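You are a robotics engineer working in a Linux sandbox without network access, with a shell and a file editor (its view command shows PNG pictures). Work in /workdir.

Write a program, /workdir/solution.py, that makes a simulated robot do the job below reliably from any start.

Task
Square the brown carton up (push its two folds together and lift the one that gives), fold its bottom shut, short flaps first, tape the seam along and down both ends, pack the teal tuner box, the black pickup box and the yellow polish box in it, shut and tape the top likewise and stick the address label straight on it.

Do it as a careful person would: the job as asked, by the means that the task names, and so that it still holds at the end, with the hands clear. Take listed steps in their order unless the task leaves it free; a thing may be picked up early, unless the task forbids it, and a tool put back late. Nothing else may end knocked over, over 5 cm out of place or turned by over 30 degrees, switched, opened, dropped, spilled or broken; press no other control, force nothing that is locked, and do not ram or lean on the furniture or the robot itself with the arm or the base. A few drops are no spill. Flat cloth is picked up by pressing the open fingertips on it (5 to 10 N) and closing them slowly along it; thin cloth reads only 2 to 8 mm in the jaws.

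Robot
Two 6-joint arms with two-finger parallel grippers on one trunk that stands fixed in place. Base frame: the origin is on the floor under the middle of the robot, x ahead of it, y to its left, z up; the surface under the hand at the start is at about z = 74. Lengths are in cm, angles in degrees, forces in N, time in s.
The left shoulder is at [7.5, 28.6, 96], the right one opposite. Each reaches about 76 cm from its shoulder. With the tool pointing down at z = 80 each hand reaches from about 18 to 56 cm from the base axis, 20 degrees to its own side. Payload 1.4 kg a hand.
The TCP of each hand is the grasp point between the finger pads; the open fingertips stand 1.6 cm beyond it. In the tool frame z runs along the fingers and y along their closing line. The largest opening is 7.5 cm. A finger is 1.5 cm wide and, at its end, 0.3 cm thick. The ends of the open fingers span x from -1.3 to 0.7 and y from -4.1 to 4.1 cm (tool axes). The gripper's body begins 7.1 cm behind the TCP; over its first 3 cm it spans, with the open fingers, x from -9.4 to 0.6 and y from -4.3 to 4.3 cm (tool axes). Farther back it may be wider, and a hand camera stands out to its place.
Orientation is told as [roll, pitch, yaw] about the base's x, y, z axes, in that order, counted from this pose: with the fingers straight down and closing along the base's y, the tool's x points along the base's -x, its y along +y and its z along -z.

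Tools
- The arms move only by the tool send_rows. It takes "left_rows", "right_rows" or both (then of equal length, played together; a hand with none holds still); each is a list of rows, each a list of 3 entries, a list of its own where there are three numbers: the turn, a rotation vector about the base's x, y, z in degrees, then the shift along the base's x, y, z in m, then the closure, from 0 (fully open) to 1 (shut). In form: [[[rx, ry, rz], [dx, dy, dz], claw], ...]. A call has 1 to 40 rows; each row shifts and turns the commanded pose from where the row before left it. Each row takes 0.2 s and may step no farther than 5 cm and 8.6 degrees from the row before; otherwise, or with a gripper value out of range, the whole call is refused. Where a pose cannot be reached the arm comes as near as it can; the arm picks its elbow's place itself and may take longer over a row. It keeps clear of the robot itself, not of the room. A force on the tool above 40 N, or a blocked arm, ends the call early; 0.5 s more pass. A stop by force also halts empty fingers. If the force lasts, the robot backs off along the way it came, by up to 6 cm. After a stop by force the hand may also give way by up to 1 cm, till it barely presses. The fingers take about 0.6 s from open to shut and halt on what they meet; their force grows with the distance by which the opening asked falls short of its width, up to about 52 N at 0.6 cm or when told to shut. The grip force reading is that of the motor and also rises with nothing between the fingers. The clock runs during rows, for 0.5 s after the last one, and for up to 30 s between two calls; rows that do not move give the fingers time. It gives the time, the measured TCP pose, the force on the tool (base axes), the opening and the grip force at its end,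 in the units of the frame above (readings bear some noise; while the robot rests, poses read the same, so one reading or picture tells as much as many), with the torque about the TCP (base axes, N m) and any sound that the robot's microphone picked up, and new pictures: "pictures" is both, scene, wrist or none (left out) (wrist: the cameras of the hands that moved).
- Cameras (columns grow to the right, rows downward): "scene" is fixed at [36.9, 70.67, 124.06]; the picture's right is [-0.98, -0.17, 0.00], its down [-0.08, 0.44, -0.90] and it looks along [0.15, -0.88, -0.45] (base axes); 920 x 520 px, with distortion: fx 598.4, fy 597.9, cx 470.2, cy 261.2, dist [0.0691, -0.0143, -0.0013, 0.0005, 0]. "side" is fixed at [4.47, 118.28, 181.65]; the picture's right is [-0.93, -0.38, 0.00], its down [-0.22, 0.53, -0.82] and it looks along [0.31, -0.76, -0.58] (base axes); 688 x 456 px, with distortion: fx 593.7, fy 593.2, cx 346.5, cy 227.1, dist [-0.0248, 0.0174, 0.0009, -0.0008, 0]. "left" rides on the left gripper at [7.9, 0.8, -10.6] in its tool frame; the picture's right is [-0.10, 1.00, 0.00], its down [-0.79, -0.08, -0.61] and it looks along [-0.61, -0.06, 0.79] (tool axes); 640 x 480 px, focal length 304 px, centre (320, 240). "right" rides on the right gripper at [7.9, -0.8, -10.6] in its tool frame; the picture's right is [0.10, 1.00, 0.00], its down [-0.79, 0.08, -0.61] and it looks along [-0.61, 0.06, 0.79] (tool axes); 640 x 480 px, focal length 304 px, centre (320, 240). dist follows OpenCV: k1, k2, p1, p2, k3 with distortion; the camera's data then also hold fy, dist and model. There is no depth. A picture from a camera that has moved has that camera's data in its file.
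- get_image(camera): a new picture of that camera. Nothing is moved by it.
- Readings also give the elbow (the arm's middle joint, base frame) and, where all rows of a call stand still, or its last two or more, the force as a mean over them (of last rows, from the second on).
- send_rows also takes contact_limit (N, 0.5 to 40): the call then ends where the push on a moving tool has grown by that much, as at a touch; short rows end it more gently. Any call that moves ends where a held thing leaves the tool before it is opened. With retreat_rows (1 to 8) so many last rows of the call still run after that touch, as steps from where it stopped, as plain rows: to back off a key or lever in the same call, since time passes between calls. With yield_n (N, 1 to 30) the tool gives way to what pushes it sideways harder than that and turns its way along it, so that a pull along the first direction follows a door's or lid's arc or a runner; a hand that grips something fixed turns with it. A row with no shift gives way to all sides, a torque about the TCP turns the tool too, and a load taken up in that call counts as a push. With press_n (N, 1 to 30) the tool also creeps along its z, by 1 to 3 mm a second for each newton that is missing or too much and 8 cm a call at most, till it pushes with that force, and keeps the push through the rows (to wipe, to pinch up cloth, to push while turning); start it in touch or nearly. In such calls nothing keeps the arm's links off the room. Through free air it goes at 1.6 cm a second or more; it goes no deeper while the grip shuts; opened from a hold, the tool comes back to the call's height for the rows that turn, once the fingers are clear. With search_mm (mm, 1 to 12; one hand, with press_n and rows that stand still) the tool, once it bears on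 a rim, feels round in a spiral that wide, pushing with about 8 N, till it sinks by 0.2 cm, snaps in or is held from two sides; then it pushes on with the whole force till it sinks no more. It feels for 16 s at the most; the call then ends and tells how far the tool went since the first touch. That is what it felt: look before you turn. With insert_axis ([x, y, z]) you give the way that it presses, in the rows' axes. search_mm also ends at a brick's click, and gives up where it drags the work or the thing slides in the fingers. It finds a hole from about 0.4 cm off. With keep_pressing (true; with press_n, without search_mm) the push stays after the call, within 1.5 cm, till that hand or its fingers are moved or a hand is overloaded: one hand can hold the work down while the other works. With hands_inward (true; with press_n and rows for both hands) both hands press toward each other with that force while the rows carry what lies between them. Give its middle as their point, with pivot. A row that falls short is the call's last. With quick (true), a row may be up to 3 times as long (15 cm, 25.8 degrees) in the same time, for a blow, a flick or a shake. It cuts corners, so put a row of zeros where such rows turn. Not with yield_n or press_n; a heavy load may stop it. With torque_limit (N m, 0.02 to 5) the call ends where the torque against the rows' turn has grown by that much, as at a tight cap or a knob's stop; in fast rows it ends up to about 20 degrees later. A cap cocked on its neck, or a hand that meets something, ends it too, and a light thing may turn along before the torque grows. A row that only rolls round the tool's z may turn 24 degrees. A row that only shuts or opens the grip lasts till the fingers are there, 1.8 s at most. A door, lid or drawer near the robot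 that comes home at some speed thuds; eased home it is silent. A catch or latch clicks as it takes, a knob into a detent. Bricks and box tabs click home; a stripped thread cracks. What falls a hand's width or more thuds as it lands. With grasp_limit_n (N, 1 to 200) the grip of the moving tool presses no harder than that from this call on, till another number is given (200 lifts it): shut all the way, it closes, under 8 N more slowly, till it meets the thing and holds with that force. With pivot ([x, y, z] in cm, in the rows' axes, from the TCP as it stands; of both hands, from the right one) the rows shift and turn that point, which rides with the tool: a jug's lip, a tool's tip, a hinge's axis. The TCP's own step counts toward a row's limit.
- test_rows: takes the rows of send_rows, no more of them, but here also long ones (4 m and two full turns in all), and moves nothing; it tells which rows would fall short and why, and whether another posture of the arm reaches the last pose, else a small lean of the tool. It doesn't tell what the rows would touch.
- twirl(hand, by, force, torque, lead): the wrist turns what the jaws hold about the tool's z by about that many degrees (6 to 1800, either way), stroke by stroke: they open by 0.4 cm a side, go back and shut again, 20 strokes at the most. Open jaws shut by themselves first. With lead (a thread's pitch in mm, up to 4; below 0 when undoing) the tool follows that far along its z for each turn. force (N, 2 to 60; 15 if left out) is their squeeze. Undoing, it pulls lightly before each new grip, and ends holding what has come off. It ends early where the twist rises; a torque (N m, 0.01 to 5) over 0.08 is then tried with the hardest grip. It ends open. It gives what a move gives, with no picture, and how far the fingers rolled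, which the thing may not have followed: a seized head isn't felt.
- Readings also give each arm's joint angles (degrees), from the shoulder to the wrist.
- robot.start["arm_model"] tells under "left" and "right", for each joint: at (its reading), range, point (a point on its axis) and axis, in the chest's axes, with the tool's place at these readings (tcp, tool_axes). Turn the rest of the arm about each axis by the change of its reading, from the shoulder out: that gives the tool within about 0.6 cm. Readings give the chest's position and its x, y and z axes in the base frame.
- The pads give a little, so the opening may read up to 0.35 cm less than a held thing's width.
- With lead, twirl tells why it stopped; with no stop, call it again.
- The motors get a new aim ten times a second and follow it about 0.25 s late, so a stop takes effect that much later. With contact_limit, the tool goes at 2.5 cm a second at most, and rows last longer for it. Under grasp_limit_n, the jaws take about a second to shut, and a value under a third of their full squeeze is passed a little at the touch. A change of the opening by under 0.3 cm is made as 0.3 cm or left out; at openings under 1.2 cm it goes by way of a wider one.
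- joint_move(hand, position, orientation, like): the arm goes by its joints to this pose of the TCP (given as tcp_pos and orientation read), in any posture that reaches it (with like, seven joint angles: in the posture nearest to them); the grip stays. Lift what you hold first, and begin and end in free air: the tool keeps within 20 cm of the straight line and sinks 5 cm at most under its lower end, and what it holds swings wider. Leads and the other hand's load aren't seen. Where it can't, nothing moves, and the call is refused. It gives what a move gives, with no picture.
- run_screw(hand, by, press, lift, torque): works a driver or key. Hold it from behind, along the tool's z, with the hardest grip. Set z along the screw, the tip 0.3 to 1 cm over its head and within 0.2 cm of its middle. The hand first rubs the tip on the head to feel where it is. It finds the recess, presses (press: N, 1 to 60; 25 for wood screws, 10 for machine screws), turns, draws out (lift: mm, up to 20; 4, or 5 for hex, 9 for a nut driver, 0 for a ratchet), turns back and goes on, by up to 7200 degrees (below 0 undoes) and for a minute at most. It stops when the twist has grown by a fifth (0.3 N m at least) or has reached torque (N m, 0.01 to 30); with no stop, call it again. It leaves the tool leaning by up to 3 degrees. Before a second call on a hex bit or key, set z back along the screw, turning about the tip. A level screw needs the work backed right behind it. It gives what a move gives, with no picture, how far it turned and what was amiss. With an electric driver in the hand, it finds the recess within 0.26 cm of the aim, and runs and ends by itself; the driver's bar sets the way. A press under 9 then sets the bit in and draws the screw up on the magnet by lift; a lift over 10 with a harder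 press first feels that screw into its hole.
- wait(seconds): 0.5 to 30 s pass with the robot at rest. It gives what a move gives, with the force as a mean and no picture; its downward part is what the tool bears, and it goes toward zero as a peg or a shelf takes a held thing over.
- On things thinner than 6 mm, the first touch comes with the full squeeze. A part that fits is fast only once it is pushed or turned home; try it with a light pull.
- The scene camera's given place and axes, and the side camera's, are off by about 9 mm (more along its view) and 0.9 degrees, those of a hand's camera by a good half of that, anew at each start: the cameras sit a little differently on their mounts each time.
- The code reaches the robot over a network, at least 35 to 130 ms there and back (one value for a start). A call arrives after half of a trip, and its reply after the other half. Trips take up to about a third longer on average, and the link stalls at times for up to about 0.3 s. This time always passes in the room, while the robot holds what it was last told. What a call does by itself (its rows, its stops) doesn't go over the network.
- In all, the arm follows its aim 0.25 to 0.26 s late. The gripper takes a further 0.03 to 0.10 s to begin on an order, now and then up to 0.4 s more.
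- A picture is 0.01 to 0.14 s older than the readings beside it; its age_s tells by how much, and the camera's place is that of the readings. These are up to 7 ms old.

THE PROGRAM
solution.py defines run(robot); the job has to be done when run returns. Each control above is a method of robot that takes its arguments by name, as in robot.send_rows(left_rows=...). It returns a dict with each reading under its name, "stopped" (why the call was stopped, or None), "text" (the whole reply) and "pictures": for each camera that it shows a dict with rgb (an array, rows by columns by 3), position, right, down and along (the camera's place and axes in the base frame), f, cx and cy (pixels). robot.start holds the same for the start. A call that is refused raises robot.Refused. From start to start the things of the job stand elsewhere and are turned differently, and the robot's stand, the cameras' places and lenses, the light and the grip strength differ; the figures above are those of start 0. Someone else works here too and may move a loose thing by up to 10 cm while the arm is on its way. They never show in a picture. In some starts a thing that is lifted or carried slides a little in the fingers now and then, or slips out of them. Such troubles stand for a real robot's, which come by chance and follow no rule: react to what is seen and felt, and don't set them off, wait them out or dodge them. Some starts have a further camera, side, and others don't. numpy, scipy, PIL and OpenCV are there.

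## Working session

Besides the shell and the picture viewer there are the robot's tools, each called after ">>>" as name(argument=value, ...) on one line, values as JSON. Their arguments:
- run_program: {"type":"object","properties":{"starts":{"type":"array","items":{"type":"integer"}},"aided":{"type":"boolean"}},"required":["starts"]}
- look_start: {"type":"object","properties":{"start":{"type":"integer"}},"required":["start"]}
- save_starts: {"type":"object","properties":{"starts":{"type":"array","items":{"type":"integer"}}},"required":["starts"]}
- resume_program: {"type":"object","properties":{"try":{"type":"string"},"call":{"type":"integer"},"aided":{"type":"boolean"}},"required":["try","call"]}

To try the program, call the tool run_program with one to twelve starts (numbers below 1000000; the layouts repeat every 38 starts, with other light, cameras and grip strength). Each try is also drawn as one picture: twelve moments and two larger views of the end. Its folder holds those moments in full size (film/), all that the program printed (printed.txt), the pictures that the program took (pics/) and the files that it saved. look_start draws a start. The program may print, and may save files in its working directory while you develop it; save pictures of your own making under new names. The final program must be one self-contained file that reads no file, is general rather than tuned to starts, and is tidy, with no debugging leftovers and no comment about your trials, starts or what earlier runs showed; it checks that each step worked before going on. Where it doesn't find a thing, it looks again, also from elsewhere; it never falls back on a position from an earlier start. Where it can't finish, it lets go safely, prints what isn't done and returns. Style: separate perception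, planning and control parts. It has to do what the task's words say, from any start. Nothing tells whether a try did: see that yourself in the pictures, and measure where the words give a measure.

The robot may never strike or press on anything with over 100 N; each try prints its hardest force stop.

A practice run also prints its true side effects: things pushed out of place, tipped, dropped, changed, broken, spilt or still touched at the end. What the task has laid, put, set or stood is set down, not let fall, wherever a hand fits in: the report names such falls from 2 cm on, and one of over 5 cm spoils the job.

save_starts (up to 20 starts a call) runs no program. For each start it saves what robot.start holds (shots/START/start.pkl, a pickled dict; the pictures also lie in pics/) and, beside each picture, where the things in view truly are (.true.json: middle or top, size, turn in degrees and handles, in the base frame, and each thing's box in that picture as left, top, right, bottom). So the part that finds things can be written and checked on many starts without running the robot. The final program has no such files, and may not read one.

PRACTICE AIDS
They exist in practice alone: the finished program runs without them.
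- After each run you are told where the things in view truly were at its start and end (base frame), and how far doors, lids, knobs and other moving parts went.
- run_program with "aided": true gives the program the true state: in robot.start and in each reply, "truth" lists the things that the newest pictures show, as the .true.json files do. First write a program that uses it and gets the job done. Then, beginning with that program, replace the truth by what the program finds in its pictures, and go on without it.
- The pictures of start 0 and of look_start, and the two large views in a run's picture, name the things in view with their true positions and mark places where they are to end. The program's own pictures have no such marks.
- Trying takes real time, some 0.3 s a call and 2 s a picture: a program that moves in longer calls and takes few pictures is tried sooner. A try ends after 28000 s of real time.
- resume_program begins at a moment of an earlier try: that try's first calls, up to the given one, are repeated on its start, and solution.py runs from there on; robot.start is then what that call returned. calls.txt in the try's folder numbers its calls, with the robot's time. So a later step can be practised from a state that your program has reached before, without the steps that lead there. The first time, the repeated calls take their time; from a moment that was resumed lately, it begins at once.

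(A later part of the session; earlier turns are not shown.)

>>> run_program(starts=[54,55,57,58,60,61,62,63,64,65], aided=true)

```text
start 54: the program ran to its end; ended at 827 s after 393 calls; force stops 0; side effects: none; picture: runs/095_start54/film.png
truly, at the start (base frame, cm): brown carton middle [46.0, 3.7, 74.2], turned -88.0 degrees; teal tuner box middle [37.8, -32.1, 76.0], turned -91.0 degrees; brown carton inside top [41.6, 3.6, 82.3], turned -88.0 degrees; black pickup box middle [30.1, -34.4, 75.7], turned -82.0 degrees; yellow polish box middle [47.2, -32.1, 75.7], turned 19.0 degrees; address label middle [60.5, -32.8, 81.5], turned -85.0 degrees; brown carton front bottom flap middle [36.9, 3.4, 74.2], turned to 0.0 degrees (shut 90.0, open 0.0); brown carton left bottom flap middle [37.2, 6.4, 74.8], turned to 0.0 degrees (shut 90.0, open 0.0); brown carton back bottom flap middle [37.4, -12.6, 75.1], turned to 0.0 degrees (shut 90.0, open 0.0); brown carton right bottom flap middle [37.8, -15.6, 74.5], turned to -0.0 degrees (shut 90.0, open 0.0); brown carton left wall middle [45.9, 6.7, 74.8], turned to 2.0 degrees (shut 90.0, open 0.0); brown carton back wall middle [46.5, -12.3, 75.1], turned to 178.0 degrees (shut 90.0, open 0.0); brown carton left top flap middle [54.7, 7.0, 74.8], turned to 0.0 degrees (shut 90.0, open 0.0); brown carton front top flap middle [55.1, 4.0, 74.2], turned to 0.0 degrees (shut 90.0, open 0.0); brown carton back top flap middle [55.6, -12.0, 75.1], turned to 0.0 degrees (shut 90.0, open 0.0); red tape gun middle [43.9, 27.1, 76.9], turned -2.0 degrees
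truly, at the end (base frame, cm): brown carton middle [48.1, -7.0, 79.2], turned -141.0 degrees; teal tuner box middle [42.8, 4.0, 76.7], turned -142.0 degrees; brown carton inside top [42.9, -0.6, 74.8], turned -141.0 degrees; black pickup box middle [48.1, -2.6, 76.4], turned 38.0 degrees; yellow polish box middle [47.0, -1.9, 79.9], turned 39.0 degrees; address label middle [40.3, 1.5, 84.5], turned -53.0 degrees; grey bar magnet middle [32.5, 43.5, 74.4], turned -90.0 degrees; red tape gun middle [44.0, 27.2, 76.9], turned -2.0 degrees; grey bar magnet middle [37.5, 43.5, 74.4], turned -90.0 degrees; brown carton right top flap middle [37.5, -5.0, 83.9], turned to 89.9 degrees (shut 90.0, open 0.0); wound coil middle [44.0, 43.0, 74.7], turned -90.0 degrees; brown carton right wall middle [34.3, -7.5, 79.2], turned to 90.5 degrees (shut 90.0, open 0.0); brown carton back top flap middle [40.5, 2.7, 84.3], turned to 90.1 degrees (shut 90.0, open 0.0); brown carton back wall middle [37.9, 5.9, 79.2], turned to 89.5 degrees (shut 90.0, open 0.0); wound coil middle [50.0, 43.0, 74.7], turned -90.0 degrees; brown carton front top flap middle [45.5, -3.8, 84.3], turned to 90.2 degrees (shut 90.0, open 0.0)
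truly, parts that move: brown carton front bottom flap turns from 90 (shut) to 0 (open) degrees: 0 at the start, -1.4 to 90.3 on the way, 90 at the end; brown carton left bottom flap turns from 90 (shut) to 0 (open) degrees: 0 at the start, 0 to 93.3 on the way, 89.7 at the end; brown carton back bottom flap turns from 90 (shut) to 0 (open) degrees: 0 at the start, -2.2 to 90.3 on the way, 90 at the end; brown carton right bottom flap turns from 90 (shut) to 0 (open) degrees: -0 at the start, -0 to 100.7 on the way, 89.9 at the end; brown carton left wall turns from 90 (shut) to 0 (open) degrees: 2 at the start, 2 to 135.1 on the way, 90.5 at the end; brown carton back wall turns from 90 (shut) to 0 (open) degrees: 178 at the start, 45 to 178 on the way, 89.5 at the end; brown carton left top flap turns from 90 (shut) to 0 (open) degrees: 0 at the start, 0 to 95.9 on the way, 89.9 at the end; brown carton front top flap turns from 90 (shut) to 0 (open) degrees: 0 at the start, -0.2 to 90.3 on the way, 90.2 at the end
all done

start 55: the program ran to its end; ended at 884 s after 428 calls; force stops 0; side effects: none; picture: runs/095_start55/film.png
truly, at the start (base frame, cm): brown carton middle [45.4, 8.8, 74.2], turned -93.0 degrees; teal tuner box middle [42.3, -26.4, 76.0], turned -96.0 degrees; brown carton inside top [41.0, 9.0, 82.3], turned -93.0 degrees; black pickup box middle [33.4, -27.1, 75.7], turned -94.0 degrees; yellow polish box middle [50.6, -24.1, 75.7], turned 71.0 degrees; address label middle [62.6, -31.7, 81.5], turned -121.0 degrees; brown carton right bottom flap middle [35.8, -9.8, 74.5], turned to -0.0 degrees (shut 90.0, open 0.0); brown carton front bottom flap middle [36.3, 9.2, 74.2], turned to 0.0 degrees (shut 90.0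, open 0.0); brown carton left bottom flap middle [36.8, 12.2, 74.8], turned to 0.0 degrees (shut 90.0, open 0.0); brown carton back bottom flap middle [35.5, -6.8, 75.1], turned to 0.0 degrees (shut 90.0, open 0.0); brown carton back wall middle [44.7, -7.2, 75.1], turned to 178.0 degrees (shut 90.0, open 0.0); brown carton left wall middle [45.6, 11.8, 74.8], turned to 2.0 degrees (shut 90.0, open 0.0); brown carton back top flap middle [53.8, -7.6, 75.1], turned to 0.0 degrees (shut 90.0, open 0.0); brown carton left top flap middle [54.3, 11.4, 74.8], turned to 0.0 degrees (shut 90.0, open 0.0); brown carton front top flap middle [54.5, 8.3, 74.2], turned to 0.0 degrees (shut 90.0, open 0.0); label feeder middle [64.8, -33.1, 77.7], turned -121.0 degrees
truly, at the end (base frame, cm): brown carton middle [48.3, -3.1, 79.2], turned -141.0 degrees; teal tuner box middle [43.9, 9.0, 76.7], turned -144.0 degrees; brown carton inside top [43.2, 3.2, 74.8], turned -141.0 degrees; black pickup box middle [48.2, 1.9, 76.4], turned -143.0 degrees; yellow polish box middle [48.9, 3.4, 80.0], turned 39.0 degrees; address label middle [41.3, 5.6, 84.5], turned -51.0 degrees; brown carton back top flap middle [40.7, 6.5, 84.3], turned to 90.1 degrees (shut 90.0, open 0.0); red tape gun middle [48.5, 32.2, 76.9], turned 3.0 degrees; grey bar magnet middle [37.5, 48.5, 74.4], turned -90.0 degrees; brown carton back wall middle [38.2, 9.7, 79.2], turned to 89.6 degrees (shut 90.0, open 0.0); grey bar magnet middle [42.5, 48.5, 74.4], turned -90.0 degrees; brown carton left top flap middle [48.8, 7.8, 83.9], turned to 89.9 degrees (shut 90.0, open 0.0); brown carton right top flap middle [37.7, -1.2, 83.9], turned to 89.9 degrees (shut 90.0, open 0.0); brown carton right wall middle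 [34.5, -3.7, 79.2], turned to 90.4 degrees (shut 90.0, open 0.0); wound coil middle [49.0, 48.0, 74.7], turned -90.0 degrees; brown carton left wall middle [52.0, 10.3, 79.2], turned to 90.4 degrees (shut 90.0, open 0.0)
truly, parts that move: brown carton right bottom flap turns from 90 (shut) to 0 (open) degrees: -0 at the start, -0 to 101.4 on the way, 89.8 at the end; brown carton front bottom flap turns from 90 (shut) to 0 (open) degrees: 0 at the start, -1.2 to 90.3 on the way, 90 at the end; brown carton left bottom flap turns from 90 (shut) to 0 (open) degrees: 0 at the start, 0 to 93.6 on the way, 89.7 at the end; brown carton back bottom flap turns from 90 (shut) to 0 (open) degrees: 0 at the start, -2.3 to 90.3 on the way, 90 at the end; brown carton back wall turns from 90 (shut) to 0 (open) degrees: 178 at the start, 45.7 to 178 on the way, 89.6 at the end; brown carton left wall turns from 90 (shut) to 0 (open) degrees: 2 at the start, 2 to 134.3 on the way, 90.4 at the end; brown carton back top flap turns from 90 (shut) to 0 (open) degrees: 0 at the start, -2.7 to 90.3 on the way, 90.1 at the end; brown carton left top flap turns from 90 (shut) to 0 (open) degrees: 0 at the start, 0 to 95.3 on the way, 89.9 at the end
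all done

start 57: the program ran to its end; ended at 430 s after 252 calls; force stops 0; side effects: none; picture: runs/095_start57/film.png
truly, at the start (base frame, cm): brown carton middle [50.8, 11.4, 74.2], turned -106.0 degrees; teal tuner box middle [54.9, -35.5, 76.0], turned 139.0 degrees; brown carton inside top [46.6, 12.6, 82.3], turned -106.0 degrees; black pickup box middle [36.6, -35.5, 75.7], turned -158.0 degrees; yellow polish box middle [45.1, -22.0, 75.7], turned 125.0 degrees; address label middle [67.5, -28.7, 81.5], turned -100.0 degrees; brown carton back bottom flap middle [37.6, -1.4, 75.1], turned to 0.0 degrees (shut 90.0, open 0.0); brown carton right bottom flap middle [37.1, -4.4, 74.5], turned to -0.0 degrees (shut 90.0, open 0.0); brown carton front bottom flap middle [42.1, 14.0, 74.2], turned to 0.0 degrees (shut 90.0, open 0.0); brown carton left bottom flap middle [43.3, 16.7, 74.8], turned to 0.0 degrees (shut 90.0, open 0.0); brown carton back wall middle [46.3, -4.0, 75.1], turned to 178.0 degrees (shut 90.0, open 0.0); brown carton right wall middle [45.5, -6.9, 74.5], turned to 2.0 degrees (shut 90.0, open 0.0); brown carton left wall middle [51.7, 14.3, 74.8], turned to 2.0 degrees (shut 90.0, open 0.0); brown carton right top flap middle [53.8, -9.3, 74.5], turned to -0.0 degrees (shut 90.0, open 0.0); brown carton back top flap middle [55.1, -6.5, 75.1], turned to 0.0 degrees (shut 90.0, open 0.0); brown carton front top flap middle [59.6, 8.8, 74.2], turned to 0.0 degrees (shut 90.0, open 0.0)
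truly, at the end (base frame, cm): brown carton middle [51.0, 11.9, 74.2], turned -108.0 degrees; teal tuner box middle [54.9, -35.5, 76.0], turned 139.0 degrees; brown carton inside top [46.8, 13.2, 82.3], turned -108.0 degrees; black pickup box middle [36.6, -35.5, 75.7], turned -158.0 degrees; yellow polish box middle [45.1, -22.0, 75.7], turned 125.0 degrees; address label middle [67.5, -28.7, 81.5], turned -100.0 degrees; red tape gun middle [45.1, 34.6, 76.9], turned 3.0 degrees; grey bar magnet middle [37.5, 48.5, 74.4], turned -90.0 degrees; brown carton left bottom flap middle [43.6, 17.4, 74.8], turned to 0.0 degrees (shut 90.0, open 0.0); grey bar magnet middle [42.5, 48.5, 74.4], turned -90.0 degrees; brown carton front bottom flap middle [42.3, 14.7, 74.2], turned to 0.1 degrees (shut 90.0, open 0.0); wound coil middle [49.0, 48.0, 74.7], turned -90.0 degrees; brown carton left wall middle [51.9, 14.8, 74.8], turned to 2.0 degrees (shut 90.0, open 0.0); wound coil middle [55.0, 48.0, 74.7], turned -90.0 degrees; brown carton right bottom flap middle [36.9, -3.6, 74.5], turned to -0.0 degrees (shut 90.0, open 0.0); brown carton right wall middle [45.2, -6.2, 74.5], turned to 2.0 degrees (shut 90.0, open 0.0)
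truly, parts that move: brown carton back bottom flap turns from 90 (shut) to 0 (open) degrees: 0 at the start, 0 to 0 on the way, 0 at the end; brown carton right bottom flap turns from 90 (shut) to 0 (open) degrees: -0 at the start, -0 to -0 on the way, -0 at the end; brown carton front bottom flap turns from 90 (shut) to 0 (open) degrees: 0 at the start, 0 to 0.1 on the way, 0.1 at the end; brown carton left bottom flap turns from 90 (shut) to 0 (open) degrees: 0 at the start, 0 to 0 on the way, 0 at the end; brown carton back wall turns from 90 (shut) to 0 (open) degrees: 178 at the start, 178 to 178 on the way, 178 at the end; brown carton right wall turns from 90 (shut) to 0 (open) degrees: 2 at the start, 2 to 2 on the way, 2 at the end; brown carton left wall turns from 90 (shut) to 0 (open) degrees: 2 at the start, 2 to 2 on the way, 2 at the end; brown carton right top flap turns from 90 (shut) to 0 (open) degrees: -0 at the start, -0 to -0 on the way, -0 at the end
trouble in square_up its fold does not give

start 58: the program ran to its end; ended at 443 s after 254 calls; force stops 0; side effects: none; picture: runs/095_start58/film.png
truly, at the start (base frame, cm): brown carton middle [46.3, 10.9, 74.2], turned -95.0 degrees; teal tuner box middle [48.0, -22.8, 76.0], turned 132.0 degrees; brown carton inside top [41.8, 11.3, 82.3], turned -95.0 degrees; black pickup box middle [36.4, -26.8, 75.7], turned -86.0 degrees; yellow polish box middle [47.8, -36.4, 75.7], turned 148.0 degrees; address label middle [65.4, -28.4, 81.5], turned -115.0 degrees; brown carton right bottom flap middle [35.8, -7.2, 74.5], turned to -0.0 degrees (shut 90.0, open 0.0); brown carton back bottom flap middle [35.7, -4.1, 75.1], turned to 0.0 degrees (shut 90.0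, open 0.0); brown carton front bottom flap middle [37.2, 11.8, 74.2], turned to 0.0 degrees (shut 90.0, open 0.0); brown carton right wall middle [44.5, -8.0, 74.5], turned to 2.0 degrees (shut 90.0, open 0.0); brown carton left bottom flap middle [37.9, 14.7, 74.8], turned to 0.0 degrees (shut 90.0, open 0.0); brown carton back wall middle [44.8, -5.0, 75.1], turned to 178.0 degrees (shut 90.0, open 0.0); brown carton left wall middle [46.6, 13.9, 74.8], turned to 2.0 degrees (shut 90.0, open 0.0); brown carton back top flap middle [53.9, -5.8, 75.1], turned to 0.0 degrees (shut 90.0, open 0.0); brown carton front top flap middle [55.4, 10.1, 74.2], turned to 0.0 degrees (shut 90.0, open 0.0); brown carton left top flap middle [55.3, 13.1, 74.8], turned to 0.0 degrees (shut 90.0, open 0.0)
truly, at the end (base frame, cm): brown carton middle [46.4, 11.6, 74.2], turned -98.0 degrees; teal tuner box middle [48.0, -22.8, 76.0], turned 132.0 degrees; brown carton inside top [42.0, 12.2, 82.3], turned -98.0 degrees; black pickup box middle [36.4, -26.8, 75.7], turned -86.0 degrees; yellow polish box middle [47.8, -36.4, 75.7], turned 148.0 degrees; address label middle [65.4, -28.4, 81.5], turned -115.0 degrees; red tape gun middle [44.9, 32.5, 76.9], turned 5.0 degrees; brown carton left bottom flap middle [38.2, 15.7, 74.8], turned to 0.0 degrees (shut 90.0, open 0.0); grey bar magnet middle [37.5, 48.5, 74.4], turned -90.0 degrees; brown carton front bottom flap middle [37.4, 12.8, 74.2], turned to 0.1 degrees (shut 90.0, open 0.0); grey bar magnet middle [42.5, 48.5, 74.4], turned -90.0 degrees; brown carton left wall middle [46.9, 14.5, 74.8], turned to 2.0 degrees (shut 90.0, open 0.0); wound coil middle [49.0, 48.0, 74.7], turned -90.0 degrees; brown carton right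 bottom flap middle [35.2, -6.1, 74.5], turned to -0.0 degrees (shut 90.0, open 0.0); brown carton right wall middle [43.9, -7.3, 74.5], turned to 2.0 degrees (shut 90.0, open 0.0); brown carton back bottom flap middle [35.2, -3.1, 75.1], turned to 0.0 degrees (shut 90.0, open 0.0)
truly, parts that move: brown carton right bottom flap turns from 90 (shut) to 0 (open) degrees: -0 at the start, -0 to -0 on the way, -0 at the end; brown carton back bottom flap turns from 90 (shut) to 0 (open) degrees: 0 at the start, 0 to 0 on the way, 0 at the end; brown carton front bottom flap turns from 90 (shut) to 0 (open) degrees: 0 at the start, 0 to 0.1 on the way, 0.1 at the end; brown carton right wall turns from 90 (shut) to 0 (open) degrees: 2 at the start, 2 to 2 on the way, 2 at the end; brown carton left bottom flap turns from 90 (shut) to 0 (open) degrees: 0 at the start, 0 to 0 on the way, 0 at the end; brown carton back wall turns from 90 (shut) to 0 (open) degrees: 178 at the start, 178 to 178 on the way, 178 at the end; brown carton left wall turns from 90 (shut) to 0 (open) degrees: 2 at the start, 2 to 2.1 on the way, 2 at the end; brown carton back top flap turns from 90 (shut) to 0 (open) degrees: 0 at the start, 0 to 0 on the way, 0 at the end
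trouble in square_up its fold does not give

start 60: the program ran to its end; ended at 804 s after 381 calls; force stops 0; side effects: none; picture: runs/095_start60/film.png
truly, at the start (base frame, cm): brown carton middle [46.5, 10.5, 74.2], turned -90.0 degrees; teal tuner box middle [43.0, -27.0, 76.0], turned -90.0 degrees; brown carton inside top [42.0, 10.5, 82.3], turned -90.0 degrees; black pickup box middle [31.5, -32.2, 75.7], turned 77.0 degrees; yellow polish box middle [51.7, -36.0, 75.7], turned 14.0 degrees; address label middle [63.5, -28.0, 81.5], turned -90.0 degrees; brown carton front bottom flap middle [37.4, 10.5, 74.2], turned to 0.0 degrees (shut 90.0, open 0.0); brown carton left bottom flap middle [37.8, 13.5, 74.8], turned to 0.0 degrees (shut 90.0, open 0.0); brown carton back bottom flap middle [37.4, -5.5, 75.1], turned to 0.0 degrees (shut 90.0, open 0.0); brown carton right bottom flap middle [37.8, -8.5, 74.5], turned to -0.0 degrees (shut 90.0, open 0.0); brown carton left wall middle [46.5, 13.5, 74.8], turned to 2.0 degrees (shut 90.0, open 0.0); brown carton back wall middle [46.5, -5.5, 75.1], turned to 178.0 degrees (shut 90.0, open 0.0); brown carton right wall middle [46.5, -8.5, 74.5], turned to 2.0 degrees (shut 90.0, open 0.0); brown carton left top flap middle [55.2, 13.5, 74.8], turned to 0.0 degrees (shut 90.0, open 0.0); brown carton front top flap middle [55.6, 10.5, 74.2], turned to 0.0 degrees (shut 90.0, open 0.0); brown carton back top flap middle [55.6, -5.5, 75.1], turned to 0.0 degrees (shut 90.0, open 0.0)
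truly, at the end (base frame, cm): brown carton middle [48.2, -6.9, 79.2], turned -142.0 degrees; teal tuner box middle [44.3, 5.2, 76.7], turned -145.0 degrees; brown carton inside top [43.2, -0.4, 74.8], turned -142.0 degrees; black pickup box middle [48.4, -2.5, 76.4], turned -143.0 degrees; yellow polish box middle [47.2, -2.0, 79.9], turned 38.0 degrees; address label middle [41.0, 2.0, 84.5], turned -52.0 degrees; brown carton right top flap middle [37.6, -4.8, 83.9], turned to 89.9 degrees (shut 90.0, open 0.0); red tape gun middle [48.9, 32.1, 76.9], turned 5.0 degrees; grey bar magnet middle [37.5, 48.5, 74.4], turned -90.0 degrees; brown carton right wall middle [34.4, -7.2, 79.2], turned to 90.1 degrees (shut 90.0, open 0.0); grey bar magnet middle [42.5, 48.5, 74.4], turned -90.0 degrees; brown carton back top flap middle [40.8, 2.9, 84.3], turned to 90.1 degrees (shut 90.0, open 0.0); brown carton back wall middle [38.3, 6.1, 79.2], turned to 89.9 degrees (shut 90.0, open 0.0); brown carton front top flap middle [45.7, -3.7, 84.3], turned to 90.2 degrees (shut 90.0, open 0.0); wound coil middle [49.0, 48.0, 74.7], turned -90.0 degrees; brown carton left top flap middle [48.9, 3.9, 83.9], turned to 89.9 degrees (shut 90.0, open 0.0)
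truly, parts that move: brown carton front bottom flap turns from 90 (shut) to 0 (open) degrees: 0 at the start, -1.5 to 90.3 on the way, 90 at the end; brown carton left bottom flap turns from 90 (shut) to 0 (open) degrees: 0 at the start, 0 to 93 on the way, 89.7 at the end; brown carton back bottom flap turns from 90 (shut) to 0 (open) degrees: 0 at the start, -2.2 to 90.3 on the way, 90 at the end; brown carton right bottom flap turns from 90 (shut) to 0 (open) degrees: -0 at the start, -0 to 102.9 on the way, 89.7 at the end; brown carton left wall turns from 90 (shut) to 0 (open) degrees: 2 at the start, 2 to 135.1 on the way, 90.1 at the end; brown carton back wall turns from 90 (shut) to 0 (open) degrees: 178 at the start, 45 to 178 on the way, 89.9 at the end; brown carton right wall turns from 90 (shut) to 0 (open) degrees: 2 at the start, 2 to 135.1 on the way, 90.1 at the end; brown carton left top flap turns from 90 (shut) to 0 (open) degrees: 0 at the start, 0 to 94 on the way, 89.9 at the end
all done

start 61: the program ran to its end; ended at 1103 s after 533 calls; force stops 0; side effects: none; picture: runs/095_start61/film.png
truly, at the start (base frame, cm): brown carton middle [48.6, 13.3, 74.2], turned -108.0 degrees; teal tuner box middle [45.4, -24.7, 76.0], turned 99.0 degrees; brown carton inside top [44.4, 14.7, 82.3], turned -108.0 degrees; black pickup box middle [36.3, -30.2, 75.7], turned 101.0 degrees; yellow polish box middle [55.9, -26.7, 75.7], turned 70.0 degrees; address label middle [66.4, -29.6, 81.5], turned -68.0 degrees; brown carton back bottom flap middle [35.0, 0.9, 75.1], turned to 0.0 degrees (shut 90.0, open 0.0); brown carton right bottom flap middle [34.5, -2.1, 74.5], turned to -0.0 degrees (shut 90.0, open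 0.0); brown carton right wall middle [42.8, -4.8, 74.5], turned to 2.0 degrees (shut 90.0, open 0.0); brown carton front bottom flap middle [39.9, 16.1, 74.2], turned to 0.0 degrees (shut 90.0, open 0.0); brown carton back wall middle [43.7, -1.9, 75.1], turned to 178.0 degrees (shut 90.0, open 0.0); brown carton left bottom flap middle [41.2, 18.9, 74.8], turned to 0.0 degrees (shut 90.0, open 0.0); brown carton right top flap middle [51.1, -7.4, 74.5], turned to -0.0 degrees (shut 90.0, open 0.0); brown carton back top flap middle [52.4, -4.7, 75.1], turned to 0.0 degrees (shut 90.0, open 0.0); brown carton left wall middle [49.5, 16.2, 74.8], turned to 2.0 degrees (shut 90.0, open 0.0); brown carton front top flap middle [57.3, 10.5, 74.2], turned to 0.0 degrees (shut 90.0, open 0.0)
truly, at the end (base frame, cm): brown carton middle [47.9, -7.3, 79.2], turned -143.0 degrees; teal tuner box middle [42.8, 3.5, 76.7], turned 36.0 degrees; brown carton inside top [43.0, -0.7, 74.8], turned -143.0 degrees; black pickup box middle [48.1, -2.7, 76.4], turned 37.0 degrees; yellow polish box middle [48.2, -1.2, 79.9], turned 38.0 degrees; address label middle [40.7, 1.9, 84.5], turned -54.0 degrees; brown carton right top flap middle [37.3, -5.0, 83.9], turned to 89.9 degrees (shut 90.0, open 0.0); grey bar magnet middle [37.5, 48.5, 74.4], turned -90.0 degrees; brown carton right wall middle [34.0, -7.4, 79.2], turned to 90.1 degrees (shut 90.0, open 0.0); grey bar magnet middle [42.5, 48.5, 74.4], turned -90.0 degrees; red tape gun middle [51.2, 34.7, 76.9], turned 0.0 degrees; brown carton back wall middle [38.2, 5.9, 79.2], turned to 89.9 degrees (shut 90.0, open 0.0); brown carton back top flap middle [40.6, 2.6, 84.3], turned to 90.1 degrees (shut 90.0, open 0.0);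 brown carton front top flap middle [45.4, -4.0, 84.3], turned to 90.2 degrees (shut 90.0, open 0.0); wound coil middle [49.0, 48.0, 74.7], turned -90.0 degrees; brown carton left top flap middle [48.7, 3.5, 83.9], turned to 89.9 degrees (shut 90.0, open 0.0)
truly, parts that move: brown carton back bottom flap turns from 90 (shut) to 0 (open) degrees: 0 at the start, -2.2 to 90.3 on the way, 90 at the end; brown carton right bottom flap turns from 90 (shut) to 0 (open) degrees: -0 at the start, -0 to 99.3 on the way, 89.9 at the end; brown carton right wall turns from 90 (shut) to 0 (open) degrees: 2 at the start, 2 to 135.1 on the way, 90.1 at the end; brown carton front bottom flap turns from 90 (shut) to 0 (open) degrees: 0 at the start, -1.5 to 90.3 on the way, 90 at the end; brown carton back wall turns from 90 (shut) to 0 (open) degrees: 178 at the start, 45 to 178 on the way, 89.9 at the end; brown carton left bottom flap turns from 90 (shut) to 0 (open) degrees: 0 at the start, 0 to 94.1 on the way, 89.7 at the end; brown carton right top flap turns from 90 (shut) to 0 (open) degrees: -0 at the start, -1.5 to 98.4 on the way, 89.9 at the end; brown carton back top flap turns from 90 (shut) to 0 (open) degrees: 0 at the start, -3 to 90.3 on the way, 90.1 at the end
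all done

start 62: the program ran to its end; ended at 859 s after 403 calls; force stops 0; side effects: none; picture: runs/095_start62/film.png
truly, at the start (base frame, cm): brown carton middle [42.1, 11.4, 74.2], turned -88.0 degrees; teal tuner box middle [42.4, -23.8, 76.0], turned -90.0 degrees; brown carton inside top [37.6, 11.2, 82.3], turned -88.0 degrees; black pickup box middle [32.7, -33.0, 75.7], turned -76.0 degrees; yellow polish box middle [51.8, -18.1, 75.7], turned -177.0 degrees; address label middle [58.0, -34.3, 81.5], turned -96.0 degrees; brown carton front bottom flap middle [32.9, 11.1, 74.2], turned to 0.0 degrees (shut 90.0, open 0.0); brown carton left bottom flap middle [33.2, 14.1, 74.8], turned to 0.0 degrees (shut 90.0, open 0.0); brown carton left wall middle [42.0, 14.4, 74.8], turned to 2.0 degrees (shut 90.0, open 0.0); brown carton back bottom flap middle [33.4, -4.9, 75.1], turned to 0.0 degrees (shut 90.0, open 0.0); brown carton right bottom flap middle [33.9, -7.9, 74.5], turned to -0.0 degrees (shut 90.0, open 0.0); brown carton right wall middle [42.6, -7.6, 74.5], turned to 2.0 degrees (shut 90.0, open 0.0); brown carton back wall middle [42.6, -4.6, 75.1], turned to 178.0 degrees (shut 90.0, open 0.0); brown carton left top flap middle [50.7, 14.6, 74.8], turned to 0.0 degrees (shut 90.0, open 0.0); brown carton front top flap middle [51.2, 11.6, 74.2], turned to 0.0 degrees (shut 90.0, open 0.0); brown carton right top flap middle [51.4, -7.4, 74.5], turned to -0.0 degrees (shut 90.0, open 0.0)
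truly, at the end (base frame, cm): brown carton middle [48.2, -7.7, 79.2], turned -144.0 degrees; teal tuner box middle [44.5, 4.6, 76.7], turned 34.0 degrees; brown carton inside top [43.3, -1.1, 74.8], turned -144.0 degrees; black pickup box middle [48.5, -3.0, 76.4], turned 37.0 degrees; yellow polish box middle [47.2, -2.4, 79.9], turned -142.0 degrees; address label middle [41.2, 1.5, 84.5], turned -54.0 degrees; brown carton right top flap middle [37.7, -5.3, 83.9], turned to 89.9 degrees (shut 90.0, open 0.0); grey bar magnet middle [37.5, 48.5, 74.4], turned -90.0 degrees; brown carton right wall middle [34.4, -7.7, 79.2], turned to 90.4 degrees (shut 90.0, open 0.0); grey bar magnet middle [42.5, 48.5, 74.4], turned -90.0 degrees; red tape gun middle [52.1, 33.7, 76.9], turned 5.0 degrees; brown carton back wall middle [38.6, 5.6, 79.2], turned to 89.6 degrees (shut 90.0, open 0.0); brown carton back top flap middle [41.0, 2.3, 84.3], turned to 90.1 degrees (shut 90.0, open 0.0); brown carton front top flap middle [45.8, -4.4, 84.3], turned to 90.2 degrees (shut 90.0, open 0.0); wound coil middle [49.0, 48.0, 74.7], turned -90.0 degrees; brown carton left top flap middle [49.1, 3.2, 83.9], turned to 89.9 degrees (shut 90.0, open 0.0)
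truly, parts that move: brown carton front bottom flap turns from 90 (shut) to 0 (open) degrees: 0 at the start, -1.4 to 90.3 on the way, 90 at the end; brown carton left bottom flap turns from 90 (shut) to 0 (open) degrees: 0 at the start, 0 to 92.1 on the way, 89.7 at the end; brown carton left wall turns from 90 (shut) to 0 (open) degrees: 2 at the start, 2 to 135.1 on the way, 90.4 at the end; brown carton back bottom flap turns from 90 (shut) to 0 (open) degrees: 0 at the start, -2 to 90.3 on the way, 90 at the end; brown carton right bottom flap turns from 90 (shut) to 0 (open) degrees: -0 at the start, -0 to 102.4 on the way, 89.9 at the end; brown carton right wall turns from 90 (shut) to 0 (open) degrees: 2 at the start, 2 to 135.1 on the way, 90.4 at the end; brown carton back wall turns from 90 (shut) to 0 (open) degrees: 178 at the start, 45 to 178 on the way, 89.6 at the end; brown carton left top flap turns from 90 (shut) to 0 (open) degrees: 0 at the start, 0 to 94.4 on the way, 89.9 at the end
all done

start 63: the program ran to its end; ended at 978 s after 478 calls; force stops 0; side effects: none; picture: runs/095_start63/film.png
truly, at the start (base frame, cm): brown carton middle [41.5, 10.5, 74.2], turned -90.0 degrees; teal tuner box middle [38.0, -27.0, 76.0], turned -90.0 degrees; brown carton inside top [37.0, 10.5, 82.3], turned -90.0 degrees; black pickup box middle [28.5, -35.8, 75.7], turned 125.0 degrees; yellow polish box middle [49.0, -30.5, 75.7], turned 178.0 degrees; address label middle [58.5, -28.0, 81.5], turned -90.0 degrees; brown carton left bottom flap middle [32.8, 13.5, 74.8], turned to 0.0 degrees (shut 90.0, open 0.0); brown carton front bottom flap middle [32.4, 10.5, 74.2], turned to 0.0 degrees (shut 90.0, open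 0.0); brown carton left wall middle [41.5, 13.5, 74.8], turned to 2.0 degrees (shut 90.0, open 0.0); brown carton back bottom flap middle [32.4, -5.5, 75.1], turned to 0.0 degrees (shut 90.0, open 0.0); brown carton back wall middle [41.5, -5.5, 75.1], turned to 178.0 degrees (shut 90.0, open 0.0); brown carton right wall middle [41.5, -8.5, 74.5], turned to 2.0 degrees (shut 90.0, open 0.0); brown carton right bottom flap middle [32.8, -8.5, 74.5], turned to -0.0 degrees (shut 90.0, open 0.0); brown carton left top flap middle [50.2, 13.5, 74.8], turned to 0.0 degrees (shut 90.0, open 0.0); brown carton front top flap middle [50.6, 10.5, 74.2], turned to 0.0 degrees (shut 90.0, open 0.0); brown carton right top flap middle [50.2, -8.5, 74.5], turned to -0.0 degrees (shut 90.0, open 0.0)
truly, at the end (base frame, cm): brown carton middle [48.3, -8.1, 79.2], turned -143.0 degrees; teal tuner box middle [44.4, 3.5, 76.7], turned -143.0 degrees; brown carton inside top [43.4, -1.6, 74.8], turned -143.0 degrees; black pickup box middle [48.5, -3.1, 76.4], turned -142.0 degrees; yellow polish box middle [48.8, -1.9, 79.9], turned -143.0 degrees; address label middle [41.3, 1.0, 84.5], turned -53.0 degrees; red tape gun middle [44.0, 32.2, 76.9], turned 4.0 degrees; brown carton right top flap middle [37.7, -5.8, 83.9], turned to 89.9 degrees (shut 90.0, open 0.0); grey bar magnet middle [32.5, 48.5, 74.4], turned -90.0 degrees; brown carton right wall middle [34.4, -8.3, 79.2], turned to 90.2 degrees (shut 90.0, open 0.0); grey bar magnet middle [37.5, 48.5, 74.4], turned -90.0 degrees; wound coil middle [44.0, 48.0, 74.7], turned -90.0 degrees; brown carton back wall middle [38.5, 5.0, 79.2], turned to 89.8 degrees (shut 90.0, open 0.0); brown carton back top flap middle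 [40.9, 1.8, 84.3], turned to 90.1 degrees (shut 90.0, open 0.0); brown carton front top flap middle [45.8, -4.8, 84.3], turned to 90.2 degrees (shut 90.0, open 0.0); wound coil middle [50.0, 48.0, 74.7], turned -90.0 degrees
truly, parts that move: brown carton left bottom flap turns from 90 (shut) to 0 (open) degrees: 0 at the start, 0 to 95.4 on the way, 89.7 at the end; brown carton front bottom flap turns from 90 (shut) to 0 (open) degrees: 0 at the start, -1.5 to 90.3 on the way, 90 at the end; brown carton left wall turns from 90 (shut) to 0 (open) degrees: 2 at the start, 2 to 135.1 on the way, 90.2 at the end; brown carton back bottom flap turns from 90 (shut) to 0 (open) degrees: 0 at the start, -2.1 to 90.3 on the way, 90 at the end; brown carton back wall turns from 90 (shut) to 0 (open) degrees: 178 at the start, 45 to 178 on the way, 89.8 at the end; brown carton right wall turns from 90 (shut) to 0 (open) degrees: 2 at the start, 2 to 135.1 on the way, 90.2 at the end; brown carton right bottom flap turns from 90 (shut) to 0 (open) degrees: -0 at the start, -0 to 101.4 on the way, 89.8 at the end; brown carton left top flap turns from 90 (shut) to 0 (open) degrees: 0 at the start, 0 to 92.5 on the way, 89.9 at the end
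all done

start 64: the program ran to its end; ended at 873 s after 423 calls; force stops 0; side effects: none; picture: runs/095_start64/film.png
truly, at the start (base frame, cm): brown carton middle [48.9, 8.4, 74.2], turned -89.0 degrees; teal tuner box middle [41.0, -24.3, 76.0], turned -85.0 degrees; brown carton inside top [44.4, 8.4, 82.3], turned -89.0 degrees; black pickup box middle [29.0, -30.2, 75.7], turned -84.0 degrees; yellow polish box middle [43.5, -38.1, 75.7], turned 173.0 degrees; address label middle [58.4, -30.9, 81.5], turned -71.0 degrees; brown carton right bottom flap middle [40.4, -10.7, 74.5], turned to -0.0 degrees (shut 90.0, open 0.0); brown carton back bottom flap middle [40.0, -7.7, 75.1], turned to 0.0 degrees (shut 90.0, open 0.0); brown carton left bottom flap middle [40.1, 11.3, 74.8], turned to 0.0 degrees (shut 90.0, open 0.0); brown carton front bottom flap middle [39.7, 8.3, 74.2], turned to 0.0 degrees (shut 90.0, open 0.0); brown carton back wall middle [49.1, -7.5, 75.1], turned to 178.0 degrees (shut 90.0, open 0.0); brown carton left wall middle [48.8, 11.5, 74.8], turned to 2.0 degrees (shut 90.0, open 0.0); label feeder middle [60.9, -30.1, 77.7], turned -71.0 degrees; brown carton back top flap middle [58.3, -7.4, 75.1], turned to 0.0 degrees (shut 90.0, open 0.0); brown carton left top flap middle [57.6, 11.6, 74.8], turned to 0.0 degrees (shut 90.0, open 0.0); brown carton front top flap middle [58.0, 8.6, 74.2], turned to 0.0 degrees (shut 90.0, open 0.0)
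truly, at the end (base frame, cm): brown carton middle [48.3, -7.2, 79.2], turned -142.0 degrees; teal tuner box middle [44.6, 4.9, 76.7], turned -145.0 degrees; black pickup box middle [48.5, -2.5, 76.4], turned -143.0 degrees; yellow polish box middle [48.5, -1.1, 79.9], turned -142.0 degrees; address label middle [41.5, 2.0, 84.5], turned -52.0 degrees; red tape gun middle [45.1, 32.5, 76.9], turned 0.0 degrees; grey bar magnet middle [32.5, 48.5, 74.4], turned -90.0 degrees; brown carton right top flap middle [37.7, -5.1, 83.9], turned to 89.9 degrees (shut 90.0, open 0.0); grey bar magnet middle [37.5, 48.5, 74.4], turned -90.0 degrees; brown carton right wall middle [34.5, -7.5, 79.2], turned to 90.5 degrees (shut 90.0, open 0.0); wound coil middle [44.0, 48.0, 74.7], turned -90.0 degrees; brown carton back top flap middle [40.9, 2.6, 84.3], turned to 90.1 degrees (shut 90.0, open 0.0); brown carton back wall middle [38.4, 5.8, 79.2], turned to 89.5 degrees (shut 90.0, open 0.0); brown carton front top flap middle [45.8, -4.0, 84.3], turned to 90.2 degrees (shut 90.0, open 0.0); wound coil middle [50.0, 48.0, 74.7], turned -90.0 degrees; brown carton left top flap middle [48.9, 3.7, 83.9], turned to 89.9 degrees (shut 90.0, open 0.0)
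truly, parts that move: brown carton right bottom flap turns from 90 (shut) to 0 (open) degrees: -0 at the start, -0 to 98.8 on the way, 89.7 at the end; brown carton back bottom flap turns from 90 (shut) to 0 (open) degrees: 0 at the start, -2.1 to 90.3 on the way, 90 at the end; brown carton left bottom flap turns from 90 (shut) to 0 (open) degrees: 0 at the start, 0 to 93.7 on the way, 89.7 at the end; brown carton front bottom flap turns from 90 (shut) to 0 (open) degrees: 0 at the start, -1.5 to 90.3 on the way, 90 at the end; brown carton back wall turns from 90 (shut) to 0 (open) degrees: 178 at the start, 45 to 178 on the way, 89.5 at the end; brown carton left wall turns from 90 (shut) to 0 (open) degrees: 2 at the start, 2 to 135.1 on the way, 90.5 at the end; brown carton back top flap turns from 90 (shut) to 0 (open) degrees: 0 at the start, -3 to 90.3 on the way, 90.1 at the end; brown carton left top flap turns from 90 (shut) to 0 (open) degrees: 0 at the start, 0 to 94.3 on the way, 89.9 at the end
all done

start 65: the program ran to its end; ended at 802 s after 380 calls; force stops 0; side effects: none; picture: runs/095_start65/film.png
truly, at the start (base frame, cm): brown carton middle [46.2, 12.1, 74.2], turned -91.0 degrees; teal tuner box middle [46.3, -24.5, 76.0], turned -15.0 degrees; brown carton inside top [41.7, 12.2, 82.3], turned -91.0 degrees; black pickup box middle [33.7, -33.7, 75.7], turned -110.0 degrees; yellow polish box middle [49.5, -34.7, 75.7], turned 4.0 degrees; address label middle [64.3, -33.8, 81.5], turned -93.0 degrees; brown carton front bottom flap middle [37.0, 12.3, 74.2], turned to 0.0 degrees (shut 90.0, open 0.0); brown carton back bottom flap middle [36.7, -3.6, 75.1], turned to 0.0 degrees (shut 90.0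, open 0.0); brown carton left bottom flap middle [37.5, 15.3, 74.8], turned to 0.0 degrees (shut 90.0, open 0.0); brown carton right bottom flap middle [37.0, -6.7, 74.5], turned to -0.0 degrees (shut 90.0, open 0.0); brown carton back wall middle [45.8, -3.8, 75.1], turned to 178.0 degrees (shut 90.0, open 0.0); brown carton left wall middle [46.2, 15.2, 74.8], turned to 2.0 degrees (shut 90.0, open 0.0); brown carton right wall middle [45.8, -6.9, 74.5], turned to 2.0 degrees (shut 90.0, open 0.0); brown carton left top flap middle [55.0, 15.0, 74.8], turned to 0.0 degrees (shut 90.0, open 0.0); brown carton front top flap middle [55.3, 12.0, 74.2], turned to 0.0 degrees (shut 90.0, open 0.0); brown carton back top flap middle [55.0, -4.0, 75.1], turned to 0.0 degrees (shut 90.0, open 0.0)
truly, at the end (base frame, cm): brown carton middle [47.8, -6.7, 79.2], turned -144.0 degrees; teal tuner box middle [44.1, 5.6, 76.7], turned 33.0 degrees; brown carton inside top [43.1, 0.0, 74.8], turned -144.0 degrees; black pickup box middle [47.9, -1.6, 76.4], turned 36.0 degrees; address label middle [41.1, 2.4, 84.5], turned -54.0 degrees; red tape gun middle [49.2, 31.4, 76.9], turned -1.0 degrees; grey bar magnet middle [37.5, 48.5, 74.4], turned -90.0 degrees; brown carton right top flap middle [37.3, -4.2, 83.9], turned to 89.9 degrees (shut 90.0, open 0.0); grey bar magnet middle [42.5, 48.5, 74.4], turned -90.0 degrees; brown carton right wall middle [34.0, -6.5, 79.2], turned to 90.1 degrees (shut 90.0, open 0.0); brown carton back wall middle [38.3, 6.6, 79.2], turned to 89.9 degrees (shut 90.0, open 0.0); brown carton back top flap middle [40.7, 3.3, 84.3], turned to 90.1 degrees (shut 90.0, open 0.0); wound coil middle [49.0, 48.0, 74.7], turned -90.0 degrees;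 brown carton front top flap middle [45.4, -3.4, 84.3], turned to 90.2 degrees (shut 90.0, open 0.0); brown carton left top flap middle [48.8, 4.2, 83.9], turned to 89.9 degrees (shut 90.0, open 0.0); wound coil middle [55.0, 48.0, 74.7], turned -90.0 degrees
truly, parts that move: brown carton front bottom flap turns from 90 (shut) to 0 (open) degrees: 0 at the start, -1.5 to 90.3 on the way, 90 at the end; brown carton back bottom flap turns from 90 (shut) to 0 (open) degrees: 0 at the start, -2.1 to 90.3 on the way, 90 at the end; brown carton left bottom flap turns from 90 (shut) to 0 (open) degrees: 0 at the start, 0 to 95.3 on the way, 89.7 at the end; brown carton right bottom flap turns from 90 (shut) to 0 (open) degrees: -0 at the start, -0 to 101.5 on the way, 89.9 at the end; brown carton back wall turns from 90 (shut) to 0 (open) degrees: 178 at the start, 45 to 178 on the way, 89.9 at the end; brown carton left wall turns from 90 (shut) to 0 (open) degrees: 2 at the start, 2 to 135.1 on the way, 90.1 at the end; brown carton right wall turns from 90 (shut) to 0 (open) degrees: 2 at the start, 2 to 135.1 on the way, 90.1 at the end; brown carton left top flap turns from 90 (shut) to 0 (open) degrees: 0 at the start, 0 to 94.9 on the way, 89.9 at the end
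all done
```

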